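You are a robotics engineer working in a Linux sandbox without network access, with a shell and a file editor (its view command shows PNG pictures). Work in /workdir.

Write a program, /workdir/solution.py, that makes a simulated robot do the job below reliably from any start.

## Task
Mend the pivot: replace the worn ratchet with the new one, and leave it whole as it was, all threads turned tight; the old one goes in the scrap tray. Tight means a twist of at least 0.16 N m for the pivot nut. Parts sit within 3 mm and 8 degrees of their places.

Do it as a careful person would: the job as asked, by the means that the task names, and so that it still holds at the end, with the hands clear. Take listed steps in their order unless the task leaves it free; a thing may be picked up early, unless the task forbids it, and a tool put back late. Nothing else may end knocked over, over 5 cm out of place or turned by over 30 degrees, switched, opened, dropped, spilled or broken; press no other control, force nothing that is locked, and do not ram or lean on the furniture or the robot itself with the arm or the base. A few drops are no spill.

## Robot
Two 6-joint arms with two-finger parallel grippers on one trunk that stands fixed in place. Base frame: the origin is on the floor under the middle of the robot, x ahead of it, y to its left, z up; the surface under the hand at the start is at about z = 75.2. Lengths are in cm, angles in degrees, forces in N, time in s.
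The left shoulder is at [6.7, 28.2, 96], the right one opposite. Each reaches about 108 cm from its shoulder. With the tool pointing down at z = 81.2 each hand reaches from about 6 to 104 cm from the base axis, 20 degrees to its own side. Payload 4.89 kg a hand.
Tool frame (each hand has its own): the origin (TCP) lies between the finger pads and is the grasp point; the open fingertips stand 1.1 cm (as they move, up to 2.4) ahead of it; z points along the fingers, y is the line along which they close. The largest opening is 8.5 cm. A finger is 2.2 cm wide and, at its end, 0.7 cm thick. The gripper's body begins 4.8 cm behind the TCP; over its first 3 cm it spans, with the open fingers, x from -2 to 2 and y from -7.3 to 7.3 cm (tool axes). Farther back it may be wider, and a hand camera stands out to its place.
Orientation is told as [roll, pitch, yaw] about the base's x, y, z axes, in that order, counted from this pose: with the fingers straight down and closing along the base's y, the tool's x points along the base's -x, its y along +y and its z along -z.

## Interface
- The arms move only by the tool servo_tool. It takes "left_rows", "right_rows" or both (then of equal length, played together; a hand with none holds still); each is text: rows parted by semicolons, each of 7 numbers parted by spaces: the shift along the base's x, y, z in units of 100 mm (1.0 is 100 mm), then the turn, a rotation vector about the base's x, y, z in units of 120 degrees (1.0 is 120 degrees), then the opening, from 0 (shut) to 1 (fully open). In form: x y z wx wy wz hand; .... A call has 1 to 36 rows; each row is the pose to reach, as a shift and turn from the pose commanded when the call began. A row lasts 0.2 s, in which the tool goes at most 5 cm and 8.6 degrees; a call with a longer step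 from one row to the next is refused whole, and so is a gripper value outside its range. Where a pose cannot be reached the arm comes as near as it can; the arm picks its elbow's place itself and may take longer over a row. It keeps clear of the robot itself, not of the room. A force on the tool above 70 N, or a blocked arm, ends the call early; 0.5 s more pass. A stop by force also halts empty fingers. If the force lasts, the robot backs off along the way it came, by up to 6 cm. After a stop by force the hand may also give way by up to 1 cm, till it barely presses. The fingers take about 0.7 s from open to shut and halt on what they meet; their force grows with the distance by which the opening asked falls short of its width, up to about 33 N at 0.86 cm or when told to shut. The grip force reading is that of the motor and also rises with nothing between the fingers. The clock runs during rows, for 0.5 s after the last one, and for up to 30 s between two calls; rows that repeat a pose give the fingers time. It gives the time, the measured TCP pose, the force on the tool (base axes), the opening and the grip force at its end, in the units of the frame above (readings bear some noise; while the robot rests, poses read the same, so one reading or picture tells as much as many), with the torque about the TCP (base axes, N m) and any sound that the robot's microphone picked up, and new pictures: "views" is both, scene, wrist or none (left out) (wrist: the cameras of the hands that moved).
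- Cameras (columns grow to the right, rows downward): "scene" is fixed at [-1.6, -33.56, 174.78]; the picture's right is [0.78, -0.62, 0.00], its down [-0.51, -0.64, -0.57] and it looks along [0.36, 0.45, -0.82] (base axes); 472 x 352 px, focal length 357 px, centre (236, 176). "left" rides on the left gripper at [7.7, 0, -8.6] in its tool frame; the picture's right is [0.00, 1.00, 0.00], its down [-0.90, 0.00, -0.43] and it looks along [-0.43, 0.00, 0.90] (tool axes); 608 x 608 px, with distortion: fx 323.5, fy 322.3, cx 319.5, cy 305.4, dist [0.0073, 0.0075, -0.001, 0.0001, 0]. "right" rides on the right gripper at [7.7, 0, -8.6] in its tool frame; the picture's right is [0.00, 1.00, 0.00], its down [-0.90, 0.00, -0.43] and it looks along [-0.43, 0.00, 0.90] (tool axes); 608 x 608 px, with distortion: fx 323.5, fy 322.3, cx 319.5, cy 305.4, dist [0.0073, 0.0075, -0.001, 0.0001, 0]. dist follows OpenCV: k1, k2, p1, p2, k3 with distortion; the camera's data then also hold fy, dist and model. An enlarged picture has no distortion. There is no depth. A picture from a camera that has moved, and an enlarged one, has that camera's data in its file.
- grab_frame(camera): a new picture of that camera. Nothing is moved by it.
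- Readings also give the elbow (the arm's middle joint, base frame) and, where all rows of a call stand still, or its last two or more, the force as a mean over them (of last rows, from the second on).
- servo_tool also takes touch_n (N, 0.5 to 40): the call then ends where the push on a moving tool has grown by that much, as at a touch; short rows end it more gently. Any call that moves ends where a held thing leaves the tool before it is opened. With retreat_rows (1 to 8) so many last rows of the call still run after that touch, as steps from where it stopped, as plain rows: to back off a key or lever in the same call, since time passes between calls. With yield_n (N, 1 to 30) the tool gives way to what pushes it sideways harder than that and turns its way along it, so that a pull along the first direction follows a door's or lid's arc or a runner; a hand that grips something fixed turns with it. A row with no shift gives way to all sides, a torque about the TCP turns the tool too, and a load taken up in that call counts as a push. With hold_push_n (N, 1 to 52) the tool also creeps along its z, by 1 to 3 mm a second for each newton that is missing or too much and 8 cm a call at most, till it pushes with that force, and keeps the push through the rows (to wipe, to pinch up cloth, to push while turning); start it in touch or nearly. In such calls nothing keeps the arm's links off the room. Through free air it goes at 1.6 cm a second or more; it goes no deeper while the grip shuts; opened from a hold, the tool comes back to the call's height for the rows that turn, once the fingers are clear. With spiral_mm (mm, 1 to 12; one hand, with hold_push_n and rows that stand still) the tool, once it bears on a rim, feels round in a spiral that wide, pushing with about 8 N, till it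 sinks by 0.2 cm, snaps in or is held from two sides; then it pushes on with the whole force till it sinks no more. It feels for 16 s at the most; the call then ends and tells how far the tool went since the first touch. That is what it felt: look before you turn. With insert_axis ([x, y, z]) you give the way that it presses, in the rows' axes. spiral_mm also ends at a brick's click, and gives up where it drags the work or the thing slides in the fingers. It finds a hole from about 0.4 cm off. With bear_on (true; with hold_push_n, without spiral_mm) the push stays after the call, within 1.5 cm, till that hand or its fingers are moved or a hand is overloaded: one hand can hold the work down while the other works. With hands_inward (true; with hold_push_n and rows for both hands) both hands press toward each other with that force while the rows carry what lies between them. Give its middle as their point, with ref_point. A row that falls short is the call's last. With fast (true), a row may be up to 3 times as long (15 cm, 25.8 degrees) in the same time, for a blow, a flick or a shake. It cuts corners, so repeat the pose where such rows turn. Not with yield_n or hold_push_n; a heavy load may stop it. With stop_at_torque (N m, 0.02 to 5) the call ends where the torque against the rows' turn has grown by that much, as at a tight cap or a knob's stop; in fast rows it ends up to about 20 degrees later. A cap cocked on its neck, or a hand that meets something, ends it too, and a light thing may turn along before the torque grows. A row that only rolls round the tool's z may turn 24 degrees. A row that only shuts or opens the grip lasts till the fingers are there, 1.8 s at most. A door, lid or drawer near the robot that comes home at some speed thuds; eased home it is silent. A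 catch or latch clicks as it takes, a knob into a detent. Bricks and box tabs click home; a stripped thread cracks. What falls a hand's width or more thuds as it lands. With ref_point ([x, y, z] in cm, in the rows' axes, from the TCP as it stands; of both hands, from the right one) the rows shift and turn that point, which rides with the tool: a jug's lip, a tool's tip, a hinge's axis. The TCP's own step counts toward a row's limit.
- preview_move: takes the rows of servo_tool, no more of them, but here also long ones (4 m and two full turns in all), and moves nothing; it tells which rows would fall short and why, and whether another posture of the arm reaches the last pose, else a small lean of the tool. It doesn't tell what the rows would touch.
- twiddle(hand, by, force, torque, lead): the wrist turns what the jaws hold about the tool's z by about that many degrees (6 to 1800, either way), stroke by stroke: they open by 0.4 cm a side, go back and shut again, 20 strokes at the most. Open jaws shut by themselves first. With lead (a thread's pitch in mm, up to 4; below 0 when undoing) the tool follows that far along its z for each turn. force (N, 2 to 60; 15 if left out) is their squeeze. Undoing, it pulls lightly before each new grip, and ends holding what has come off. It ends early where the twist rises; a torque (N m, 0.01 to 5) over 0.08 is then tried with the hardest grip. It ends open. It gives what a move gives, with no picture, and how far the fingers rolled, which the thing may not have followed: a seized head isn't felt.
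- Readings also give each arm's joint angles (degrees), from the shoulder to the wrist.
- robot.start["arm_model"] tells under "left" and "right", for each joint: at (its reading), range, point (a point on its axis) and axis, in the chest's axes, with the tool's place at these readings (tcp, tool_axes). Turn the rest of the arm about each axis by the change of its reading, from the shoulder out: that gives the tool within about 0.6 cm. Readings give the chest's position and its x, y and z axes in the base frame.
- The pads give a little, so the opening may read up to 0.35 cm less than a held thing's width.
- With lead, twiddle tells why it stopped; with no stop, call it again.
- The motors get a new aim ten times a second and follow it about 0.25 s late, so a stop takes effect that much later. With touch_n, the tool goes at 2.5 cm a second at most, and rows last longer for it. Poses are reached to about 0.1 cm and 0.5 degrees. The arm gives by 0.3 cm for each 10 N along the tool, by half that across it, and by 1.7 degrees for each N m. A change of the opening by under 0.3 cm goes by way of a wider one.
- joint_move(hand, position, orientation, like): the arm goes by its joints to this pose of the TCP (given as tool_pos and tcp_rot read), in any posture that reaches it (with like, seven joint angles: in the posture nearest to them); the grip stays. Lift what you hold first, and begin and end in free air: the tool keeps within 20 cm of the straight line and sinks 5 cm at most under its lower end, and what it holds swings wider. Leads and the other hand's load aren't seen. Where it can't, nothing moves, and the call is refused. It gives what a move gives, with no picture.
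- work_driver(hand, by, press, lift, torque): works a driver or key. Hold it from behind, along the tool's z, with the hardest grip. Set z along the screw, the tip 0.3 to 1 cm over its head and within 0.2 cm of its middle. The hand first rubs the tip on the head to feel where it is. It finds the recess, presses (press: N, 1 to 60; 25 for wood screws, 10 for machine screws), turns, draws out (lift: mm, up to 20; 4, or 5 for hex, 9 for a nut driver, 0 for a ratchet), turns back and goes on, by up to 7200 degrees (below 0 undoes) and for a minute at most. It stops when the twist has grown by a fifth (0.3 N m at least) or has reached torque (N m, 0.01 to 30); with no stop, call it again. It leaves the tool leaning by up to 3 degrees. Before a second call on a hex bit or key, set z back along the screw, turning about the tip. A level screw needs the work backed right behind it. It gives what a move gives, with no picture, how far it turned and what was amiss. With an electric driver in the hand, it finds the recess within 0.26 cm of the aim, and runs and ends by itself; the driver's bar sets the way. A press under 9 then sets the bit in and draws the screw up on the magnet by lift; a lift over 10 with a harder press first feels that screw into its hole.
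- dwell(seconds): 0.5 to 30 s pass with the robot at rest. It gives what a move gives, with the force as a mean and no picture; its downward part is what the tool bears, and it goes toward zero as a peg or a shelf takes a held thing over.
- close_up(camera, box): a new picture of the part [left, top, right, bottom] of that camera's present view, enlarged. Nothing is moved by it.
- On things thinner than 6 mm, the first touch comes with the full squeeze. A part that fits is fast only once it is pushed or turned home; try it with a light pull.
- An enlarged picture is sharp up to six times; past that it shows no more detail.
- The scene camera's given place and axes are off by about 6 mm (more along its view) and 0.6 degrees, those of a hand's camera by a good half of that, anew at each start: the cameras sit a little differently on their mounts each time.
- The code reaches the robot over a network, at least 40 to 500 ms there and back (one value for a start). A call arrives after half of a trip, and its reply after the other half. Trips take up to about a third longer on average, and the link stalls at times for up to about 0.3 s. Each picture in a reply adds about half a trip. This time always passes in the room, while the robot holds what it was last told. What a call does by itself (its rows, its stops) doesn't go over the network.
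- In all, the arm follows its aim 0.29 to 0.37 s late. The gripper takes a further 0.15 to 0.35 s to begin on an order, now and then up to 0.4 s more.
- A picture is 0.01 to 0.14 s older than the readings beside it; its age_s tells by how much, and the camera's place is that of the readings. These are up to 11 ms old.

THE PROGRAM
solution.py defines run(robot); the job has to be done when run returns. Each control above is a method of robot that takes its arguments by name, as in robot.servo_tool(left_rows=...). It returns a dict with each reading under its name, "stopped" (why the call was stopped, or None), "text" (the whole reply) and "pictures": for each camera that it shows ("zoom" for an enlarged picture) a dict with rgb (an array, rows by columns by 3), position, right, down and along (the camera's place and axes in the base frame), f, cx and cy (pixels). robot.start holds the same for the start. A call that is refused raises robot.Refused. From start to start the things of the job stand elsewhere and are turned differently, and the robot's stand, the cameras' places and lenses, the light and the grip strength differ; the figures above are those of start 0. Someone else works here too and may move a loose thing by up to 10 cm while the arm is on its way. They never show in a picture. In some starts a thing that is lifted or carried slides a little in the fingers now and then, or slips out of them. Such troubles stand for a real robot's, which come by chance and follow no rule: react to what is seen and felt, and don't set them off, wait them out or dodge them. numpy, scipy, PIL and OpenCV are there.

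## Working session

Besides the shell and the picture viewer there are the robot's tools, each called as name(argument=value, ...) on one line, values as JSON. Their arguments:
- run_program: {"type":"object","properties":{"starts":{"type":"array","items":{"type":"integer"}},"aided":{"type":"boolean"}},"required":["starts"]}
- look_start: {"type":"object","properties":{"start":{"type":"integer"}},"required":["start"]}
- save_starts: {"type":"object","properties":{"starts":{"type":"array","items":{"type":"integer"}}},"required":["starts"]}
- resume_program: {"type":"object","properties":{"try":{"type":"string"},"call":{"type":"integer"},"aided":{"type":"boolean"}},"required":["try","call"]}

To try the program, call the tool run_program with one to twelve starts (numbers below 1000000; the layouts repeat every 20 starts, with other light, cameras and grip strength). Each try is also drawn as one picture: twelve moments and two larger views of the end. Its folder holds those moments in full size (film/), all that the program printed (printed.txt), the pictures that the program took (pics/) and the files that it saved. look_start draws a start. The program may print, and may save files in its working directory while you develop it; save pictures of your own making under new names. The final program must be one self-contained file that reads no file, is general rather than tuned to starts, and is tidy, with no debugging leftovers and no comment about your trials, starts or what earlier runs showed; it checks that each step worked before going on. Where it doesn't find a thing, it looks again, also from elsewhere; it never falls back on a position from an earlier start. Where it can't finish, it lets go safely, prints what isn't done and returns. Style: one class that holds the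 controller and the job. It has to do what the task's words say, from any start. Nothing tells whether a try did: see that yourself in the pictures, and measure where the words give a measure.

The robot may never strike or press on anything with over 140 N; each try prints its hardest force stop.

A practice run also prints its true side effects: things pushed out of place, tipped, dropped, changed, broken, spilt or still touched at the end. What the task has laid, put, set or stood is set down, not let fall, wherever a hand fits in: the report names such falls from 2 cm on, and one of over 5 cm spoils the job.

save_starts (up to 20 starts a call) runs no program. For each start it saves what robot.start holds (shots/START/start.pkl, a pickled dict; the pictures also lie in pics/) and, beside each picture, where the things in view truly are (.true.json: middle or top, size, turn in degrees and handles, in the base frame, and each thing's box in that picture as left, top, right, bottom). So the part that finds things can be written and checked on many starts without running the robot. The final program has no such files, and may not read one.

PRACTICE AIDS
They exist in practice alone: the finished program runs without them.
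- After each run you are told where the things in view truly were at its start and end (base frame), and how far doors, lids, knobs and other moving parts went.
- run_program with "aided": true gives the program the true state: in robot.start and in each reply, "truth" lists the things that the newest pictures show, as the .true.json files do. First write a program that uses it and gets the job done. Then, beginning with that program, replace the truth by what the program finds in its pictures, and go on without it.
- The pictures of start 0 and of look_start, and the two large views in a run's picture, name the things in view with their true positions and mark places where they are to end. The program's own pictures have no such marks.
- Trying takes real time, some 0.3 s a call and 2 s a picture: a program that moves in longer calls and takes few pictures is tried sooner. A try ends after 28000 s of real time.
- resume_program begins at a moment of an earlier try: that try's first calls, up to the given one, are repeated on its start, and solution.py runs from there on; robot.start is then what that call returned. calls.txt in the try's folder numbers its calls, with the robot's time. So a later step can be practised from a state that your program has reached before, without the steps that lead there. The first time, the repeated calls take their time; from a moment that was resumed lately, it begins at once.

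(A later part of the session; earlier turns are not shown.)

```bash
cd /workdir; cat dev/p5_job.py; cat dev/p9_run.py; cat dev/t29.py
```

```text
    # ------------------------------------------------------------------ taking and laying

    def over_stud(self, point, ahead):
        """The tool pose along the stud that has the point so far ahead of the TCP."""
        turn = self.frame(yaw=self.stud_yaw() - self.heading(self.pivot))[:3, :3]
        return self.frame(point, self.pivot[:3, :3] @ turn @ POINTING_DOWN) @ self.frame((0, 0, -ahead))

    def come_down(self, hand, breadth, tool, slack=0.25):
        """Bring the open fingers down round a part. Returns whether they came within slack of the pose."""
        self.opening[hand] = min(breadth + 1.1, FULL_OPENING)
        if not self.move(hand, tool @ self.frame((0, 0, -1.6)), pace=0.8, touch_n=8.0):
            self.move(hand, tool, pace=0.2, touch_n=4.0)
        return self.apply(np.linalg.inv(self.tool(hand)), tool[:3, 3])[2] < slack

    def burdened(self, hand):
        """Whether the hand bears more than the weight of a part."""
        return (-self.reading[f"{hand}_ft_force"][2] > PART_LOAD
                and -self.call("dwell", seconds=1.0)[f"{hand}_ft_force"][2] > PART_LOAD)

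    def draw_off(self, hand, length):
        """Draw the held part straight up. One that snags, or brings something along, is put back."""
        name, start = self.held[hand], self.aim[hand]
        goal = self.apply(start, (0, 0, -length))
        if all(self.slide(hand, goal - self.aim[hand][:3, 3], 0.3, touch_n=8.0) for _ in range(2)) or self.burdened(hand):
            self.slide(hand, start[:3, 3] - self.aim[hand][:3, 3], 0.3, touch_n=12.0)
            self.release(hand)
            raise RuntimeError(f"the {name} does not come free")
        if not self.holds(hand):
            raise RuntimeError(f"the {name} slipped from the fingers")

    def take_off(self, hand, name):
        """Lift the top part off the stud."""
        if name == NUT:
            self.unscrew(hand)
        else:
            pose = self.find_on_stud(hand, name, SEAT[name])
            pose[2, 3] += SEAT[name] - self.height_of(pose)
            tool = self.over_stud(pose[:3, 3], self.tip(WIDTH[name]) + TIP_CLEARANCE)
            if not self.come_down(hand, WIDTH[name], tool):
                raise RuntimeError(f"a finger met something beside the {name}")
            self.grip(hand, name, pose)
        self.stack.remove(name)
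        self.draw_off(hand, STUD_TOP + 1.0 - self.held_height(hand))

    def held_height(self, hand):
        return self.height_of(self.tool(hand) @ self.hold[hand])

    def pick_up(self, name):
        """Take a part from where it lies on the bench. Returns the hand that holds it."""
        grip = self.lying.pop(name)
        hand = grip.hand
        self.last_seen[name] = grip.pose[:3, 3]
        leeway = 0.15 * min(len(self.failures_at(grip.pose)), 2)
        self.failed_grips.append(grip)

        def sight_from(back, reach, spare, earlier=()):
            middle, breadth = self.between_fingers(name, grip)
            self.opening[hand] = min(breadth + spare, FULL_OPENING)
            self.travel(hand, self.grip_pose(middle, breadth, grip.yaw, grip.slant) @ self.frame((0, 0, -back)))
            pose, view = self.sight(hand, name, grip.pose, reach, 0.4, 2.0, earlier=earlier, least=0.4)
            if pose is not None:
                grip.pose = pose
                return view
            return None

        far = sight_from(RUN_IN, 2.0, 2.0)
        if not far or not (sight_from(4.0, 0.8, 1.1, [far]) or sight_from(RUN_IN, 2.0, 1.1)):
            self.false_finds.append(self.last_seen[name])
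            raise RuntimeError(f"the {name} is not where it was")
        middle, breadth = self.between_fingers(name, grip)
        slack = max(0.25, self.middle(name, grip.pose)[2] - middle[2] - 0.1) + leeway
        if not self.come_down(hand, breadth, self.grip_pose(middle, breadth, grip.yaw, grip.slant), slack):
            raise RuntimeError(f"a finger met something beside the {name}")
        self.grip(hand, name, grip.pose)
        self.draw_off(hand, 1.8)
        self.failed_grips.pop()
        return hand

    def lay(self, hand, name, place, yaw):
        """Set the held part down at a place, by touch. Returns the pose in which it lies."""
        tool = self.laying(hand, name, place + [0, 0, 4.0], yaw)
        if self.lean(tool) > ASKEW:
            self.travel(hand, self.tool_frame(tool[:3, 3] + [0, 0, CARRY_HEIGHT - 4.0], yaw))
        self.travel(hand, tool)
        legs = (2.8, 0.5), (3.0, 0.15), (4.0, 0.15)
        if not any(self.rise(hand, -depth, pace, touch_n=3.0) for depth, pace in legs):
            raise RuntimeError(f"nothing bears the {name}")
        pose = self.tool(hand) @ self.hold[hand]
        lowest = self.body(name, pose)[:, 2].min()
        if lowest > place[2] + 2.0:
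            self.bench.pop(hand, None)
            raise RuntimeError(f"something lies where the {name} should go")
        self.release(hand)
        self.slide(hand, -4.0 * tool[:3, 2], 1.0)
        guess = self.frame((*pose[:2, 3], np.clip(lowest, place[2] - 1.0, place[2])), yaw=self.heading(pose))
        pose = self.sight(hand, name, guess, 2.0, 0.3, 3.0, known=False, least=0.4)[0]
        if pose is None:
            raise RuntimeError(f"the {name} does not lie where it was set down")
        return pose

    def holder(self, name):
        return next((hand for hand in SIDE if self.held[hand] == name), None)

    def locate(self, name):
        """Find a part whose place is not known. One that does not lie flat on the bench is laid there."""
        if name in self.stack or name in self.lying or self.holder(name):
            return
        near = name in self.last_seen and np.linalg.norm(self.last_seen[name] - self.pivot[:3, 3]) < 20.0
        next_up = abs(self.stack_top() - SEAT[name]) < 0.1
        height = self.nut_height if name == NUT else SEAT[name]
        if near and next_up and self.on_top(self.worker, name, height) is not None:
            self.stack.append(name)
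            return
        grip = self.search(name)
        untidy = self.lean(grip.pose) > ASKEW or self.on_helmet(grip.pose) or self.lies_at(grip.pose[:3, 3])
        self.lying[name] = grip
        if untidy and name != WORN:
            self.park(self.pick_up(name), name)

    def park(self, hand, name):
        place, yaw = self.plan_parking(hand, name)
        pose = self.lay(hand, name, place, yaw)
        if name == CARRIER:
            yaw = self.facing(self.heading(pose))
        self.lying[name] = SimpleNamespace(pose=pose, hand=hand, yaw=yaw, slant=0.0, shift=0.0)

    # ------------------------------------------------------------------ the thread

    def roll(self, hand, degrees, pace=22.5):
        """Set the fingers, then turn about the stud."""
        count = int(np.ceil(max(abs(degrees) / pace, 1)))
        self.send(hand, np.linspace(np.zeros(6), np.append(np.zeros(3), self.pivot[:3, 2] * degrees), count + 1))

    def turn_nut(self, hand, degrees, press, limit, pace=22.5):
        """Turn the nut (above 0 undoes) and follow its thread, bearing on it with press newtons
        to steady the helmet. Returns whether a torque of limit ended the turn."""
        turns = np.linspace(0, degrees, int(np.ceil(abs(degrees) / pace)) + 1)
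        turns = np.append(turns, degrees)
        lifts = turns / 360 * THREAD_PITCH
        lifts[:-1] -= press / ARM_STIFFNESS
        before, axis = self.wound(hand), self.pivot[:3, 2]
        off_centre = self.aim[hand][:3, 0] * (self.hold[hand][0, 3] if self.held[hand] else 0.0)
        orbit = off_centre - Rotation.from_rotvec(np.outer(turns, axis), degrees=True).apply(off_centre)
        steps = np.hstack([np.outer(lifts, axis) + orbit, np.outer(turns, axis)])
        stopped = self.send(hand, steps, stop_at_torque=limit)
        self.nut_height = max(SEAT[NUT], self.nut_height + (self.wound(hand) - before) / 360 * THREAD_PITCH)
        return stopped

    def steadying(self, hand):
        """The press that the grip on the nut can pass on without sliding."""
        return min(12.0, 0.4 * self.reading[f"{hand}_grip_force"])

    def reach_nut(self, hand):
        """Bring the open fingers down round the nut on the stud."""
        pose = self.find_on_stud(hand, NUT, self.nut_height)
        if abs(self.height_of(pose) - self.nut_height) > 0.25:
            self.nut_height = max(self.height_of(pose), SEAT[NUT])
        tool = self.over_stud(self.on_stud(self.nut_height)[:3, 3], self.tip(NUT_FLATS) + NUT_CLEARANCE)
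        if not self.come_down(hand, WIDTH[NUT], tool):
            raise RuntimeError("a finger met something beside the nut")

    def take_flats(self, hand, way):
        """Wind the open fingers back for a stroke (way 1 undoes, -1 tightens) and shut them
        across two flats of the nut. Returns the turn that the wrist has room for."""
        turn = -way * NUT_FACE * np.floor((way * self.wound(hand) + WRIST_RANGE) / NUT_FACE)
        goal = self.on_stud(self.nut_height + self.tip(NUT_FLATS) + NUT_CLEARANCE)[:3, 3]
        for _ in range(3):
            self.opening[hand] = WIDTH[NUT] + 1.0
            self.roll(hand, turn)
            if np.linalg.norm(goal - self.aim[hand][:3, 3]) > 0.06:
                self.slide(hand, goal - self.aim[hand][:3, 3], 0.3)
            self.set_fingers(hand, 0.0)
            if not self.spans(hand, NUT):
                raise RuntimeError("the fingers did not close on the nut")
            if self.reading[f"{hand}_opening"] < NUT_FLATS + 0.15:
                break
            turn = way * NUT_FACE / 2
        return way * WRIST_RANGE - self.wound(hand)

    def nut_is_loose(self, hand):
        """Pull lightly on the nut: one that is off its thread follows."""
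        return not self.slide(hand, 0.5 * self.pivot[:3, 2], 0.07, touch_n=3.0)

    def unscrew(self, hand):
        self.reach_nut(hand)
        for _ in range(STROKES):
            turn = self.take_flats(hand, 1)
            last_turns = self.nut_height + turn / 360 * THREAD_PITCH > STUD_SHOULDER - 0.16
            press, limit = (3.0, 0.2) if last_turns else (self.steadying(hand), 0.4)
            if (self.turn_nut(hand, turn, press, limit) or last_turns) and self.nut_is_loose(hand):
                ahead = self.tip(NUT_FLATS) + NUT_CLEARANCE
                self.grip(hand, NUT, self.tool(hand) @ self.frame((0, 0, ahead), POINTING_DOWN))
                return
        raise RuntimeError("the nut does not come off")

    def start_thread(self, hand):
        """Turn the held nut on the tip of the stud, and check that the thread holds it."""
        self.nut_height = self.held_height(hand)
        before = self.wound(hand)
        if self.turn_nut(hand, -WRIST_RANGE - before, 5.0, 0.2, pace=12.0):
            self.turn_nut(hand, before - self.wound(hand), 0.0, 0.3, pace=12.0)
        if self.nut_is_loose(hand):
            self.rise(hand, 1.0)
            raise RuntimeError("the nut does not take the thread")

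    def twist(self, hand):
        """The mean tightening torque that the hand keeps on the nut."""
        torques = [self.reading[f"{hand}_wrist_torque"]]
        torques += [self.call("dwell", seconds=0.5)[f"{hand}_wrist_torque"] for _ in range(2)]
        return float(np.mean(torques, axis=0) @ self.pivot[:3, 2])

    def tighten(self, hand):
        """Run the nut down, slowly near its seat, then turn it on in small steps until it is tight."""
        self.reach_nut(hand)
        for _ in range(STROKES):
            turn = self.take_flats(hand, -1)
            near_seat = self.nut_height + turn / 360 * THREAD_PITCH < SEAT[NUT] + 0.1
            if self.turn_nut(hand, turn, self.steadying(hand), 0.12, pace=9.5 if near_seat else 22.5):
                break
        for _ in range(4):
            turn = self.take_flats(hand, -1)
            depth = self.steadying(hand) / ARM_STIFFNESS
            self.slide(hand, -depth * self.pivot[:3, 2], 0.2)
            for _ in range(min(int(-turn / 9), 12)):
                self.roll(hand, -9.0, pace=3.0)
                twist = self.twist(hand)
                if twist > NUT_TORQUE:
                    break
            self.slide(hand, depth * self.pivot[:3, 2], 0.2)
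            self.set_fingers(hand, WIDTH[NUT] + 1.0)
            if twist > NUT_TORQUE:
                self.rise(hand, 3.0)
                return
        raise RuntimeError("the nut does not come tight")

    # ------------------------------------------------------------------ fitting

    def fit(self, hand, name):
        """Thread the held part on the stud and lower it until it bears."""
        seat = STUD_SHOULDER - 0.2 if name == NUT else SEAT[name]
        for attempt in range(3):
            if self.sighted_by != hand:
                self.sight_posts(hand)
            self.sighted_by = None
            self.travel(hand, self.threading(hand, name, STUD_TOP + 1.2))
            hold = self.in_hand(hand, name)
            if self.askew(hand):
                raise RuntimeError(f"the {name} has turned in the fingers")
            if name == NUT or attempt:
                hold = self.feel_underside(hand, name)
            self.move(hand, self.threading(hand, name, STUD_TOP + 0.5), pace=0.3)
            axis = self.pivot[:3, 2]
            proud = max(0.0, self.tip(WIDTH[name]) - hold[2, 3]) if name in (NEW, RING) else 0.0
            for turn, touch in ((0, 3.0), (0, 5.0), (2.5, 4.0), (-5, 4.0), (7.5, 4.0), (-10, 4.0)):
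                if turn:
                    self.slide(hand, 0.2 * axis, 0.2)
                    self.roll(hand, turn)
                self.slide(hand, (seat - 0.4 - self.held_height(hand)) * axis, 0.12, touch_n=touch)
                height = self.held_height(hand)
                if height < seat + proud + 0.25:
                    return
                if height > STUD_SHOULDER and touch > 3.0:
                    break
            self.draw_off(hand, STUD_TOP + 1.2 - height)
        raise RuntimeError(f"the {name} does not go on the stud")

    def feel_underside(self, hand, name):
        """Touch the tip of the stud with the held part, beside its bore. That tells how far along
        the camera's line of sight it sits. Returns its pose in the tool frame."""
        axis, hold = self.pivot[:3, 2], self.hold[hand]
        self.move(hand, self.threading(hand, name, STUD_TOP + 0.5) @ self.frame((0, 0.8, 0)), pace=0.4)
        if not self.slide(hand, -1.2 * axis, 0.1, touch_n=2.0):
            self.slide(hand, 1.2 * axis, 0.4)
            raise RuntimeError(f"the {name} does not touch the stud")
        top = self.apply(hold, (0, 0, THICK[name]))
        if name == NUT:
            hold = self.frame(top, POINTING_DOWN) @ self.frame((0, 0, -THICK[NUT]))
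        sightline = top - self.mount[hand][:3, 3]
        self.hold[hand] = self.frame(sightline / sightline[2] * (self.held_height(hand) - STUD_TOP)) @ hold
        self.slide(hand, 0.5 * axis, 0.25)
        return self.hold[hand]

    def threading(self, hand, name, height):
        """The tool pose that has the held part in line with the stud, at that height."""
        tool, hold = self.over_stud(self.pivot[:3, 3], 0.0), self.hold[hand]
        if name == CARRIER:
            turn = self.wrap(self.heading(self.pivot) - self.heading(tool @ hold))
            tool = self.stepped(tool, np.append(np.zeros(3), turn * self.pivot[:3, 2]))
        tool[:3, 3] += self.on_stud(height)[:3, 3] - (tool @ hold)[:3, 3]
        return tool

    # ------------------------------------------------------------------ the job

    def set_aside(self, name):
        self.locate(name)
        if name in self.stack:
            self.survey_bench(self.worker)
            self.take_off(self.worker, name)
        if self.holder(name):
            self.park(self.holder(name), name)

    def in_tray(self, name, pose, tray):
        x, y, z = self.apply(np.linalg.inv(tray), self.middle(name, pose))
        return (np.abs([x, y]) < np.divide(TRAY_SIZE, 2) - 1.0).all() and z < TRAY_RIM - TRAY_FLOOR

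    def scrap(self, name):
        """Set a part down in the middle of the scrap tray."""
        self.locate(name)
        tray = self.find_tray(self.holder(name) or self.scrapper)
        if name in self.stack:
            self.take_off(self.scrapper, name)
        elif name in self.lying:
            pose = self.lying[name].pose
            if self.in_tray(name, pose, tray) and len(self.failures_at(pose)) > 2:
                print(f"The {name} has slipped into the tray, where it cannot be lifted and set down again.")
                return
            self.pick_up(name)
        hand, place = self.holder(name), tray[:3, 3]
        yaws = [self.facing(self.wrap(self.heading(tray) + 90.0, 180.0) + turn) for turn in (0, -30, 30, -90, 90)]
        rooms = [min(self.room(hand, self.laying(hand, name, place, yaw), WIDTH[name]), 2.8) for yaw in yaws]
        pose = self.lay(hand, name, place, yaws[np.argmax(rooms)])
        if not self.in_tray(name, pose, self.find_tray(hand)):
            raise RuntimeError(f"the {name} does not lie in the tray")
        self.lying[name] = SimpleNamespace(pose=pose)

    def put_on(self, name):
        """Put a part on the stud. One that is still held from a failed try is gripped afresh."""
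        if self.holder(name):
            self.park(self.holder(name), name)
        self.locate(name)
        if name in self.stack:
            return
        self.opening[self.lying[name].hand] = FULL_OPENING
        self.sight_posts(self.lying[name].hand)
        hand = self.pick_up(name)
        if self.askew(hand):
            self.park(hand, name)
            hand = self.pick_up(name)
        self.fit(hand, name)
        if name == NUT:
            self.start_thread(hand)
        self.release(hand)
        self.stack.append(name)
        height = self.nut_height if name == NUT else SEAT[name]
        self.slide(hand, (STUD_TOP + 1.0 - height) * self.pivot[:3, 2], 1.0)
        if name != NUT:
            self.find_on_stud(hand, name, height)

    def secure(self):
        """Put the nut on and turn it tight; then feel whether the stack is as low as it was."""
        self.put_on(NUT)
        self.tighten(self.worker)
        top = self.on_stud(SEAT[NUT] + THICK[NUT])[:3, 3]
        excess = self.feel(self.worker, top, self.stud_yaw(), 1.2) - top[2]
        if excess > 0.25:
            self.nut_height = SEAT[NUT] + excess
            self.take_off(self.worker, NUT)
            raise RuntimeError("the nut binds above its seat")
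        if excess < -0.45:
            raise ValueError("a part is missing under the nut")

    def back_off(self):
        """After a mishap: note what has left the fingers, and lift the hands clear."""
        for hand in SIDE:
            if not self.holds(hand):
                self.held[hand] = None
                if self.opening[hand] == 0.0:
                    self.set_fingers(hand, self.reading[f"{hand}_opening"] + 1.0)
            self.withdraw(hand)

    def persist(self, step, *arguments):
        """Do a step, starting it afresh after each mishap (a RuntimeError)."""
        for attempt in range(TRIES):
            try:
                if attempt:
                    self.back_off()
                return step(*arguments)
            except RuntimeError as mishap:
                if attempt == TRIES - 1:
                    raise
                print(f"Trying again: {mishap}.")

    def prepare(self):
        self.find_pivot("right")
        for hand in ("left", "right"):
            self.calibrate(hand)
        self.note_bench()

    def steps(self):
        return ([("find the pivot", self.prepare), ("find the new ratchet", self.locate, NEW)]
                + [(f"take off the {name}", self.set_aside, name) for name in (NUT, COVER, CARRIER, RING)]
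                + [("put the worn ratchet in the scrap tray", self.scrap, WORN)]
                + [(f"put on the {name}", self.put_on, name) for name in (NEW, RING, CARRIER, COVER)]
                + [("put on the nut and turn it tight", self.secure)])

    def clear_hands(self):
        """Set down whatever is still held, and bring both hands away from the work."""
        self.back_off()
        for hand in SIDE:
            if self.held[hand]:
                self.park(hand, self.held[hand])
        for hand in SIDE:
            self.rest(hand)

    def achieve(self, text, step, *arguments):
        """Do a step and tell whether it worked."""
        try:
            self.persist(step, *arguments)
        except (RuntimeError, ValueError, cv2.error) as mishap:
            print(f"Could not {text}: {mishap}.")
            return False
        return True

    def mend(self):
        """Do the steps in order. If only the worn ratchet has gone astray, the pivot is still built up."""
        steps, undone = self.steps(), []
        while steps:
            text, step, *arguments = steps.pop(0)
            if not self.achieve(text, step, *arguments):
                undone.append(text)
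                if step != self.scrap or self.stack or not self.achieve("empty the hands", self.clear_hands):
                    break
        undone += [step[0] for step in steps]
        if not self.achieve("bring the hands clear", self.clear_hands):
            undone.append("bring the hands clear")
        print(f"Not done: {'; '.join(undone)}." if undone else
              "Done: the new ratchet is in, the nut is tight, and the worn ratchet is in the tray.")


def run(robot):
    PivotMender(robot).mend()
exec(open('/workdir/dev/off.py').read())
def run(s,via):
    global BESIDE_HELMET; BESIDE_HELMET=via
    m=mender(s); fs=sorted(glob.glob(f'runs/033_start{s}/state*.pkl')); vars(m).update(pickle.load(open(fs[7],'rb'))); P=m.pivot[:3,3]
    for hand,name in (('left',WORN),('right',NEW)):
        m.held={hand:name,('left' if hand=='right' else 'right'):None}; m.hold[hand]=m.frame((0,0,2.3),POINTING_DOWN)
        over=m.tool_frame(P+[0,0,7.0],90)
        if name==WORN: a,b=over,m.laying(hand,name,np.array([P[0]-15.8,P[1]+15.4,m.board_z+4.4]),-30)
        else: a,b=m.tool_frame([P[0]-17,P[1]-18.4,m.board_z+5],90),over
        m.aim[hand]=a; m.reading[f'{hand}_joint angles']=[0,0,0,0,0,0,SIDE[hand]*90]
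        m.follow=lambda h,poses:print(s,via,name[:4],len(poses),' '.join(f"({p[0,3]-P[0]:.0f},{p[1,3]-P[1]:.0f},{p[2,3]-2.3-m.board_z:.0f})" for p in poses))
        t=time.process_time(); m.carry(hand,b)
    print(time.process_time()-t)
for via in ((3,24),(3,22),(1,26)): run(32,via)
run(40,(3,24)); run(42,(3,24))
```

```bash
cd /workdir; cat dev/p4_find.py
```

```text
    # ------------------------------------------------------------------ the pivot

    def helmet_in(self, view):
        """Area and middle of the largest green thing in a view."""
        level = self.board_z + 0.6 * PLATE_ABOVE_BOARD
        for patch in self.blobs(self.coloured(view.image, "green"), 400)[:1]:
            middle = self.on_level(view, patch.mean(axis=0), level)
            return len(patch) * self.grain(view, middle) ** 2, middle
        return 0.0, None

    def pivot_in(self, view):
        """The pivot as seen from above: the nut on its cover, beside the red pawl."""
        plate_z = self.board_z + PLATE_ABOVE_BOARD
        green = cv2.dilate(self.coloured(view.image, "green").astype(np.uint8), np.ones((25, 25)))
        for patch in self.blobs(self.coloured(view.image, "red"), 30)[:8]:
            pawl = self.on_level(view, patch.mean(axis=0), plate_z + PAWL_TOP)
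            area = len(patch) * self.grain(view, pawl) ** 2
            if not 0.6 < area < 9.0 or not green[patch[:, 1].astype(int), patch[:, 0].astype(int)].any():
                continue
            close = self.look(view.hand, pawl, 16.0)
            guess = self.frame((*pawl[:2], plate_z + SEAT[NUT]))
            likeness, nut = self.match(close, NUT, guess, PAWL_OFFSET + 1.5, cell=0.07)
            away = nut[:2, 3] - pawl[:2]
            if likeness > 0.2 and abs(np.linalg.norm(away) - PAWL_OFFSET) < 1.2:
                return self.frame((*nut[:2, 3], plate_z), yaw=np.degrees(np.arctan2(away[1], away[0])))
        return None

    def find_pivot(self, hand):
        """Look for the pivot from over the helmet, then from all along the bench."""
        views = [self.view_of(side, self.lens[side]) for side in SIDE]
        middle = max((self.helmet_in(view) for view in views), key=lambda seen: seen[0])[1]
        stations = [(45.0, y) for y in (0.0, -20.0, 20.0)] + [(60.0, 0.0)]
        for attempt in range(2 * len(stations) + 2):
            if attempt >= 2 and attempt % 2 == 0 or middle is None:
                middle = stations[(attempt // 2 - 1) % len(stations)]
            place = (np.clip(middle[0], 30.0, 65.0), np.clip(middle[1], -30.0, 30.0), self.travel_z())
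            self.travel(hand, self.tool_frame(place, 0.0))
            view = self.look(hand)
            self.pivot = self.pivot_in(view)
            if self.pivot is not None:
                return
            middle = self.helmet_in(view)[1]
        raise RuntimeError("the pivot is nowhere to be seen")

    def feel(self, hand, point, yaw, doubt):
        """The height at which the shut fingertips touch, within doubt of a point's."""
        self.opening[hand] = 0.0
        self.move(hand, self.aimed(point, (0, 0, self.tip(0) + doubt), yaw), pace=0.8)
        if not self.rise(hand, -1.8 * doubt, pace=0.12, touch_n=2.0):
            raise RuntimeError("the fingers feel nothing")
        height = self.tool(hand)[2, 3] - self.tip(0)
        self.rise(hand, 3.0)
        self.opening[hand] = FULL_OPENING
        return height

    def calibrate(self, hand):
        """Find how the camera sits on the hand, and the exact place of the pivot, by
        feeling the top of the nut and looking at it from several sides."""
        top = self.apply(self.on_stud(SEAT[NUT]), (0, 0, THICK[NUT]))
        nominal, views, marks, felt = self.mount[hand], [], [], None

        def mark(view, reach, depth):
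            guess = self.frame(top - [0, 0, THICK[NUT]])
            likeness, pose = self.match(view, NUT, guess, reach)
            support, pose = self.refine([view], NUT, pose, (1, 1, depth, 1.5, 1.5, 0.01))
            if likeness < 0.2 or support < 0.3:
                return None
            return self.project(view, self.apply(pose, (0, 0, THICK[NUT])))

        def misses(numbers):
            errors = [numbers[3:] / (0.4, 0.4, 0.8, 0.5, 0.5, 0.5)]
            errors.append([(numbers[2] - top[2]) / 2.0 if felt is None else (numbers[2] - felt) / 0.01])
            self.mount[hand] = self.nudged(nominal, numbers[3:])
            for view, pixel in zip(views, marks):
                view.camera = view.tool @ self.mount[hand]
                if pixel is not None:
                    errors.append((self.project(view, numbers[:3]) - pixel) * self.grain(view, top) / 0.015)
            return np.concatenate(errors)

        def solve():
            fit = least_squares(misses, np.append(top, np.zeros(6)), loss="soft_l1", f_scale=3.0)
            misses(fit.x)
            return fit.x[:3]

        self.opening[hand] = FULL_OPENING
        for yaw, spot in CALIBRATION_VIEWS:
            self.travel(hand, self.aimed(top, spot, yaw))
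            views.append(self.look(hand, top, 9.0))
            marks.append(mark(views[-1], 1.5, 0.5))
            top = solve()
        if sum(pixel is not None for pixel in marks) < len(marks) - 2:
            raise RuntimeError("the nut does not show clearly")

        felt = self.feel(hand, top, CALIBRATION_VIEWS[-1][0], 2.5)
        top = solve()
        marks[:] = [mark(view, 0.3, 0.05) for view in views]
        top = solve()

        cover = self.frame(top - [0, 0, THICK[NUT] + THICK[COVER]], yaw=self.heading(self.pivot))
        cover = self.refine(views, COVER, cover, (0.1, 0.1, 0.1, 2, 2, 0.01), reach=0.2)[1]
        self.pivot = self.frame(top, cover[:3, :3]) @ self.frame((0, 0, -SEAT[NUT] - THICK[NUT]))
        tabs = [self.match(view, CARRIER, self.on_stud(SEAT[CARRIER]), 0.05, np.arange(-24, 25, 2.0))
                for view in views]
        tab = max(tabs, key=lambda found: found[0])[1]
        self.pivot = tab @ self.frame((0, 0, -SEAT[CARRIER]))
        self.pivot[:3, 3] += top - self.apply(self.pivot, (0, 0, SEAT[NUT] + THICK[NUT]))
        self.board_z = self.pivot[2, 3] - PLATE_ABOVE_BOARD

    def facing(self, heading):
        """The tool's yaw along a heading, or against it where the wrist needs that."""
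        return heading if abs(heading) < YAW_LIMIT else self.wrap(heading, 180.0)

    def stud_yaw(self):
        """The yaw at which the fingers close across the line from the pawl to the guide pin."""
        return self.facing(self.heading(self.pivot))

    def rolled(self, pivot, point):
        """The pivot's frame once the helmet has rolled in its cradle, so that the stud runs through the point."""
        centre = self.frame((0, 0, -PLATE_ABOVE_CENTRE))
        x, y, z = self.apply(np.linalg.inv(pivot @ centre), point)
        return self.nudged(pivot @ centre, np.degrees([0, 0, 0, -y, x, 0]) / z) @ np.linalg.inv(centre)

    def sight_posts(self, hand):
        """Bring the pivot's place up to date from a look at the stud and the guide pin."""
        for spot in ((4.5, 0, 5.5), (5.5, 2.5, 7.0), (5.5, -2.5, 7.0)):
            tip = self.apply(self.pivot, (0, 0, STUD_TOP))
            self.travel(hand, self.aimed(tip, spot, self.stud_yaw()))
            view = self.look(hand, self.apply(self.pivot, (1.0, 0, 2.0)), 9.0)
            pin_shows = CARRIER not in self.stack
            spins = np.arange(-16, 17, 2.0) if pin_shows else (0.0,)
            likeness, pose = self.match(view, POSTS, self.pivot, 1.5, spins, 0.03)
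            for _ in range(2):
                support, pose = self.refine([view], POSTS, pose, (1, 1, 0.001, 0.01, 0.01, 3 if pin_shows else 0.01))
                turned = self.pivot @ self.frame(yaw=self.heading(pose) - self.heading(self.pivot))
                pose = self.rolled(turned, self.apply(pose, (0, 0, STUD_TOP)))
            if likeness > 0.3 and support > 0.4:
                self.pivot, self.sighted_by = pose, hand
                return
        raise RuntimeError("the stud does not show")

    # ------------------------------------------------------------------ the parts

    def sight(self, hand, name, guess, reach, depth, tilt, known=True, earlier=(), least=0.3):
        """Look for a part within reach of the guess; its height and tilt may be off by about
        depth and tilt. Returns its pose, or None, and the view."""
        view = self.look(hand, self.apply(guess, (0, 0, THICK[name])), 2 * (EXTENT[name] + reach + 1.0))
        likeness, pose = self.match(view, name, guess, reach, self.spins(name, known), 0.04 + 0.01 * reach)
        spread = (1, 1, depth, tilt, tilt, 5 if name in (CARRIER, NEW) else 0.01)
        support, pose = self.refine([*earlier, view], name, pose, spread, 0.12 + 0.1 * depth)
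        found = likeness > least and support > 0.42 and self.has_colour(view, name, pose)
        return pose if found else None, view

    def on_top(self, hand, name, height, reach=1.2):
        """The pose of a part that sits on the stud at about that height, or None."""
        self.opening[hand] = min(FULL_OPENING, WIDTH[name] + 3.0)
        guess = self.on_stud(height)
        top = self.apply(guess, (0, 0, THICK[name]))
        self.travel(hand, self.aimed(top, (1.5, 0, 5.0 + STUD_TOP - SEAT[name] - THICK[name]), self.stud_yaw()))
        return self.sight(hand, name, guess, reach, 0.25, 0.5 if name == NUT else 2.0,
                          least=0.52 if name in (NUT, COVER) else 0.3)[0]

    def find_on_stud(self, hand, name, height):
        """The pose of the top part of the stack. If it is missing, its place counts as unknown."""
        pose = self.on_top(hand, name, height)
        if pose is None:
            self.stack.remove(name)
            self.last_seen[name] = self.pivot[:3, 3]
            raise RuntimeError(f"the {name} does not show on the stud")
        self.pivot = self.rolled(self.pivot, self.middle(name, pose))
        return pose

    def height_of(self, pose):
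        return float(self.apply(np.linalg.inv(self.pivot), pose[:3, 3])[2])

    def on_helmet(self, pose):
        return pose[2, 3] > self.pivot[2, 3] - PLATE_ABOVE_CENTRE

    def in_hand(self, hand, name):
        """The pose of the held part in the tool frame. One that does not show level between
        the fingers is taken to hang as low as it can."""
        for reach in (0.8, 2.0):
            guess = self.tool(hand) @ self.hold[hand]
            pose, view = self.sight(hand, name, guess, reach, 0.5, 1.5 if name == NUT else 4.0,
                                    least=0.52 if name == CARRIER else 0.38)
            if pose is not None:
                self.hold[hand] = np.linalg.inv(view.tool) @ pose
                return self.hold[hand]
        self.hold[hand][2, 3] = self.tip(WIDTH[name]) + EXTENT[name]
        raise RuntimeError(f"the {name} does not show level between the fingers")

    def survey(self, hand, ahead, aside, yaw, lift=0.0):
        """A picture of the bench from high up on the hand's own side of the helmet."""
        place = (self.pivot[0, 3] + ahead, self.pivot[1, 3] + SIDE[hand] * aside, self.travel_z() + lift)
        self.travel(hand, self.tool_frame(place, yaw))
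        return self.look(hand)

    def overview(self, station):
        hand, ahead, aside = station
        self.opening[hand] = FULL_OPENING
        return self.survey(hand, ahead, aside, -SIDE[hand] * 90.0, 12.0 * (station == PIVOT_VIEW))

    def note_bench(self):
        """Keep pictures of the whole bench, against which a part that has gone astray will show."""
        self.overviews = {station: self.overview(station) for station in SEARCH_VIEWS}

    def candidates(self, view, name):
        """Points on the bench at which the view looks most like the part lying flat, best first."""
        spins = np.arange(0.0, 360.0, 15.0) if name == CARRIER else self.spins(name, False)[::2]
        found = []
        for shift in np.mgrid[-24:25:8, -24:25:8, 0:1].reshape(3, -1).T:
            guess = self.frame(np.append(view.tool[:2, 3], self.board_z) + shift)
            pixel = self.project(view, guess[:3, 3])
            if (pixel > 0).all() and (pixel < view.image.shape[1::-1]).all():
                found.append(self.match(view, name, guess, 4.2, spins, 0.12))
        found = [entry for entry in found if entry[0] > 0.15 and self.has_colour(view, name, entry[1])]
        return [pose[:3, 3] for likeness, pose in sorted(found, key=lambda entry: -entry[0])]

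    def guesses(self, view, name, point, reach, before):
        """The few poses within reach of a point, in any attitude, that are most like the view."""
        toothless = WORN if name == NEW else name
        rough = self.matches(view, toothless, self.attitudes(name, point), reach, 0.16, before)
        distinct = []
        for likeness, pose in rough[:200]:
            steps = [self.apply(pose, (1, 0, 0)) - self.apply(other, (1, 0, 0)) for other in distinct]
            if likeness > 0.65 * rough[0][0] and len(distinct) < 8 and self.has_colour(view, name, pose) and all(
                    np.linalg.norm(step) > 0.9 or abs(pose[:3, 2] @ other[:3, 2]) < 0.93
                    for step, other in zip(steps, distinct)):
                distinct.append(pose)
        closer = [self.matches(view, name, self.neighbours(name, pose), 0.5, 0.07, before)[0] for pose in distinct]
        return [pose for likeness, pose in sorted(closer, key=lambda entry: -entry[0])[:5] if likeness > 0.25]

    def recognise(self, hand, name, point, reach, before):
        """The pose of a part that lies, leans or stands within reach of a point, from two views; or None."""
        span, home = 2 * (EXTENT[name] + reach + 1.0), self.aim[hand]
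        views = [self.look(hand, point, span)]
        guesses = self.guesses(views[0], name, point, reach, before)
        if not guesses:
            return None
        x, y = home[:2, 3] - self.pivot[:2, 3]
        aside = np.array([0, SIDE[hand], 0] if abs(x) > abs(y) else [np.copysign(1, -x), 0, 0])
        self.travel(hand, self.frame(0.25 * (views[0].camera[2, 3] - point[2]) * aside) @ home)
        views.append(self.look(hand, point, span))
        self.travel(hand, home)
        found = []
        for pose in guesses:
            middles = np.array([self.middle(name, seen)
                                for seen in (pose, self.match(views[1], name, pose, 1.8, cell=0.07)[1])])
            middle = self.crossing(views, middles)
            if abs(middle[2] - point[2]) < 3.5:
                pose = self.frame(middle - middles[0]) @ pose
                spread = (1, 1, 1, 8, 8, 8 if name in (CARRIER, NEW) else 0.01)
                found.append(self.refine(views, name, pose, spread, 0.25))
        support, pose = max(found, key=lambda entry: entry[0], default=(0.0, None))
        if support < 0.55 or not all(self.has_colour(view, name, pose) for view in views):
            return None
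        return pose if pose[2, 2] > 0 else self.nudged(pose, np.array([0, 0, THICK[name], 180, 0, 0]))

    def lies_at(self, point):
        """The middles of the parts that are known to lie under or at a point."""
        return [self.middle(name, plan.pose) for name, plan in self.lying.items()
                if np.linalg.norm(point[:2] - plan.pose[:2, 3]) < WIDTH[name] / 2]

    def first_hit(self, view, point):
        """Where the ray from the camera to a point on the bench meets the helmet, or else the point."""
        ray = np.linspace(view.camera[:3, 3], point, 100)
        hidden = self.helmet_gaps(ray[None], 0.0) < -0.5
        return ray[hidden.argmax() - 2] if hidden.any() else point

    def spots(self, name, view, before):
        """Where a view, by itself or against one from before, suggests that a part may be."""
        if before is None:
            spots = [spot for spot in self.candidates(view, name) if not self.lies_at(spot)][:4]
        else:
            spots = sorted((self.first_hit(view, spot) for spot in self.changes(before, view)),
                           key=lambda spot: bool(self.lies_at(spot)))
        if np.linalg.norm(view.tool[:2, 3] - self.pivot[:2, 3]) < 5.0:
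            spots.insert(0, self.on_stud(self.stack_top())[:3, 3])
        return [spot + (0, 0, 0.5) for spot in spots if abs(spot[0] - self.pivot[0, 3]) < 30.0]

    def search(self, name):
        """Look all over the bench and round the pivot for a part, first where it was last."""
        last = self.last_seen.get(name, self.pivot[:3, 3] + (-15, -19, 0))[:2] - self.pivot[:2, 3]
        stations = sorted(SEARCH_VIEWS, key=lambda at: np.linalg.norm(last - (at[1], SIDE[at[0]] * at[2])))
        for earlier, station in product((self.overviews, {}) if name in self.last_seen else ({},), stations):
            view, before = self.overview(station), earlier.get(station)
            for spot in self.spots(name, view, before):
                pose = self.recognise(station[0], name, spot, WIDTH[name] / 2 + 2.0, before)
                if pose is None or sum(np.linalg.norm(pose[:3, 3] - place) < 1.0 for place in self.false_finds) > 1:
                    continue
                if all(self.middle(name, pose)[2] > middle[2] + 0.3 for middle in self.lies_at(pose[:3, 3])):
                    self.last_seen[name] = pose[:3, 3]
                    return self.plan_grip(view, name, pose)
        self.false_finds.clear()
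        raise RuntimeError(f"the {name} is nowhere to be seen")

    def find_tray(self, hand):
        """The frame of the scrap tray's floor, x along its longer side."""
        rim_z = self.board_z + TRAY_RIM
        for ahead, aside in ((-14, 17), (0, 22), (-18, 0), (-14, 28)):
            view = self.survey(hand, ahead, aside, 0.0)
            for patch in self.blobs(self.coloured(view.image, "red"), 800):
                flat = self.on_level(view, patch, rim_z)[:, :2].astype(np.float32)
                middle, sides, turn = cv2.minAreaRect(flat)
                if np.abs(np.sort(sides)[::-1] - TRAY_SIZE).max() < 1.5:
                    yaw = self.wrap(turn + (0.0 if sides[0] > sides[1] else 90.0), 180.0)
                    return self.frame((*middle, self.board_z + TRAY_FLOOR), yaw=yaw)
        raise RuntimeError("the scrap tray is nowhere to be seen")

    # ------------------------------------------------------------------ room on the bench

    def free_space(self, view, level, bare=False):
        """A function that tells how far points on a level are from anything that shows there.
        With bare, only the light grey of the bench counts as free."""
        half, cell = 40.0, 0.2
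        middle = np.append(view.tool[:2, 3], level)
        flat = self.flatten(view, self.frame(middle), half, cell)
        shade = np.log(flat.mean(axis=2) + 10.0)
        slope = np.hypot(cv2.Sobel(shade, cv2.CV_32F, 1, 0), cv2.Sobel(shade, cv2.CV_32F, 0, 1)) / 8
        free = (slope < 0.1) & (flat.max(axis=2) > 20)
        if bare:
            free &= self.coloured(flat, "grey") & (shade > np.log(75))
        gaps = cv2.distanceTransform(free.astype(np.uint8), cv2.DIST_L2, 5) * cell

        def gap(points):
            index = np.clip(np.round((points[..., :2] - middle[:2] + half) / cell).astype(int), 0, len(gaps) - 1)
            return gaps[index[..., 1], index[..., 0]]
        return gap

    def finger_marks(self, breadth, yaw):
        """Where the open fingers come down beside a part of that breadth, from its middle."""
        marks = [(x, side * (breadth / 2 + y), 0) for x in (-1, 0, 1) for y in (0.6, 1.1, 1.6) for side in (-1, 1)]
        return self.apply(self.frame(yaw=yaw), marks)

    def between_fingers(self, name, grip):
        """The middle, at the level of their tips, and the breadth of what the fingers close on."""
        body, middle = self.body(name, grip.pose), self.middle(name, grip.pose)
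        level = grip.pose[2, 3] if self.lean(grip.pose) < ASKEW else max(body[:, 2].min(), middle[2] - 1.0)
        fingers = self.frame((*middle[:2], level), yaw=grip.yaw)
        along, across, up = self.apply(np.linalg.inv(fingers), body).T
        across = across[(np.abs(along - grip.shift) < FINGER_WIDTH / 2 + 0.15) & (up > -0.1)]
        if len(across) == 0:
            return middle, WIDTH[name]
        return self.apply(fingers, (grip.shift, (across.max() + across.min()) / 2, 0)), np.ptp(across) + 0.05

    def grip_pose(self, middle, breadth, yaw, slant):
        """The tool pose that takes a part from the bench, leaning by slant toward its camera."""
        side = np.copysign(1.0, slant)
        inward = side * FINGER_WIDTH / 2 - slant / MOST_SLANT
        corner = self.apply(self.frame(middle, yaw=yaw), (-inward, 0, TIP_CLEARANCE))
        return self.aimed(corner, (side * FINGER_WIDTH / 2, 0, self.tip(breadth)), yaw, -slant)

    def awkwardness(self, name, grip):
        """How ill a grip suits a part. A flat one is best taken as it will go on the stud. On one that leans,
        the fingers should close along its level diameter, lean its way and keep to its low side."""
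        pose, lean = grip.pose, self.lean(grip.pose)
        downhill, sideways, upright = self.frame(yaw=grip.yaw)[:3, :3].T @ pose[:3, 2]
        slant = -np.degrees(np.arctan2(downhill, upright)) * (ASKEW < lean < 65.0)
        shift = np.clip(2.0 * downhill, -SHIFTS[1], SHIFTS[1]) * (20.0 < lean < 80.0)
        cost = 0.015 * abs(grip.slant) + 0.02 * abs(grip.slant - slant) + 0.8 * abs(grip.shift - shift)
        if lean > ASKEW:
            skew = 2 * abs(downhill * sideways) + sideways ** 2 * (0.1 + 2 * upright)
            return cost + 2.5 * skew / np.hypot(downhill, sideways)
        crosswise = abs(self.wrap(grip.yaw - self.heading(pose if name == CARRIER else self.pivot), 180))
        if name == CARRIER:
            return cost + 0.002 * crosswise + 0.6 * (crosswise > 25)
        return cost + 0.002 * crosswise + 0.4 * (abs(self.wrap(crosswise, 90)) > 1)

    def failures_at(self, pose):
        return [grip for grip in self.failed_grips if np.linalg.norm(grip.pose[:2, 3] - pose[:2, 3]) < 1.5]

    def repetition(self, grip):
        """How many grips like this one have failed at that place."""
        return sum(np.exp(-(self.wrap(failed.yaw - grip.yaw, 180) / 20) ** 2 - ((failed.slant - grip.slant) / 30) ** 2
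                          - ((failed.shift - grip.shift) / 1.2) ** 2) for failed in self.failures_at(grip.pose))

    def plan_grip(self, view, name, pose):
        """Choose how to take a part where it lies: with which hand, at what yaw and slant,
        and with the fingers shifted how far from its middle."""
        gap = self.free_space(view, pose[2, 3] + THICK[name])
        hands = [hand for hand in SIDE if SIDE[hand] * (pose[1, 3] - self.pivot[1, 3]) > -22.0]
        meant = self.scrapper if name == WORN else self.worker
        own = np.degrees(np.arctan2(pose[1, 2], pose[0, 2])) if self.lean(pose) > ASKEW else self.heading(pose)
        yaws = self.wrap(np.append(self.heading(self.pivot) + np.arange(0, 360, 15), own + np.arange(0, 360, 90)))
        options = []
        for yaw, shift, hand, slant in product(yaws[np.abs(yaws) < YAW_LIMIT], SHIFTS, hands, SLANTS):
            grip = SimpleNamespace(pose=pose, hand=hand, yaw=yaw, slant=slant, shift=shift)
            middle, breadth = self.between_fingers(name, grip)
            crowded = (gap(middle + self.finger_marks(breadth, yaw)) < 0.15).mean()
            cost = (4 * crowded + 2.5 * self.repetition(grip) + self.awkwardness(name, grip)
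                    + 0.001 * abs(yaw - self.stud_yaw()) + 0.3 * (hand != meant))
            options.append((cost, grip, middle + (0, 0, 3.0 * self.on_helmet(pose)), breadth))
        least, best = np.inf, None
        for cost, grip, middle, breadth in sorted(options, key=lambda option: option[0]):
            if cost < least:
                room = self.room(grip.hand, self.grip_pose(middle, breadth, grip.yaw, grip.slant), breadth + 1.2)
                cost += max(1.5 - room, 0.0) + 6.0 * max(-room, 0.0)
                if room > -1.5 and cost < least:
                    least, best = cost, grip
        if best is None:
            raise RuntimeError(f"no hand has room to take the {name}")
        return best

    def survey_bench(self, hand):
        """Note where the bench is free on the hand's side."""
        if not self.held[hand]:
            self.opening[hand] = FULL_OPENING
        ahead, aside = PARKING_VIEW[hand]
        view = self.survey(hand, ahead, aside, 0.0)
        places = np.mgrid[-20:9:0.5, -8:8.1:0.5, 0:1].reshape(3, -1).T + np.append(view.tool[:2, 3], self.board_z)
        self.bench[hand] = places, self.free_space(view, self.board_z, bare=True)

    def plan_parking(self, hand, name):
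        """The roomiest free place on the bench for the held part, and the yaw to lay it at."""
        if hand not in self.bench:
            self.survey_bench(hand)
        places, gap = self.bench[hand]
        for yaw in (-SIDE[hand] * 90.0, 0.0, SIDE[hand] * 90.0):
            tool = self.laying(hand, name, np.zeros(3), yaw)
            marks = places[:, None] + self.footprint(hand, name, tool)
            margins = gap(marks).min(axis=1)
            for other, plan in self.lying.items():
                distances = np.linalg.norm(marks - plan.pose[:3, 3], axis=2).min(axis=1)
                margins = np.minimum(margins, distances - EXTENT[other])
            merits = np.minimum(margins, 3.5) - 0.02 * np.linalg.norm(places - self.pivot[:3, 3], axis=1)
            for index in np.argsort(-merits):
                tools = self.frame(places[index]) @ tool, self.grip_pose(places[index], WIDTH[name], yaw, 0.0)
                if margins[index] > 0.5 and all(self.room(hand, pose, WIDTH[name] + 1.2) > 0.7 for pose in tools):
                    return places[index], yaw
        raise RuntimeError(f"there is no free place for the {name}")

    def laying(self, hand, name, place, yaw):
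        """The tool pose that sets the held part down at a place, as level as the tool can lean for."""
        hold = self.hold[hand]
        hinge = np.cross(POINTING_DOWN @ hold[:3, 2], (0, 0, -np.sign(hold[2, 2])))
        angle = min(self.lean(hold), MOST_SLANT) if self.lean(hold) > ASKEW else 0.0
        turn = Rotation.from_rotvec(angle * hinge / max(np.linalg.norm(hinge), 1e-6), degrees=True)
        tool = self.frame(axes=turn.as_matrix() @ POINTING_DOWN, yaw=yaw)
        tool[:3, 3] = place - np.append((tool @ hold)[:2, 3], self.body(name, tool @ hold)[:, 2].min())
        return tool

    def footprint(self, hand, name, tool):
        """Points on the bench under the held part, the fingers and whatever of the hand is low."""
        marks = [self.finger_marks(WIDTH[name], self.angles(tool)[2]), self.arc(WIDTH[name] / 2 - 0.4, 0, 12)]
        hull = self.apply(tool, [(0, 0, 2), (0, 0, -2), (0, 0, -6), (0, 0, -10), CAMERA_PLACE])
        marks.append(hull[hull[:, 2] < 10.0])
        if name == CARRIER:
            marks.append(self.apply(tool @ self.hold[hand], [(x, y, 0) for x in (2.5, 3.7) for y in (-0.4, 0.4)]))
        return np.vstack(marks) * [1, 1, 0]
```

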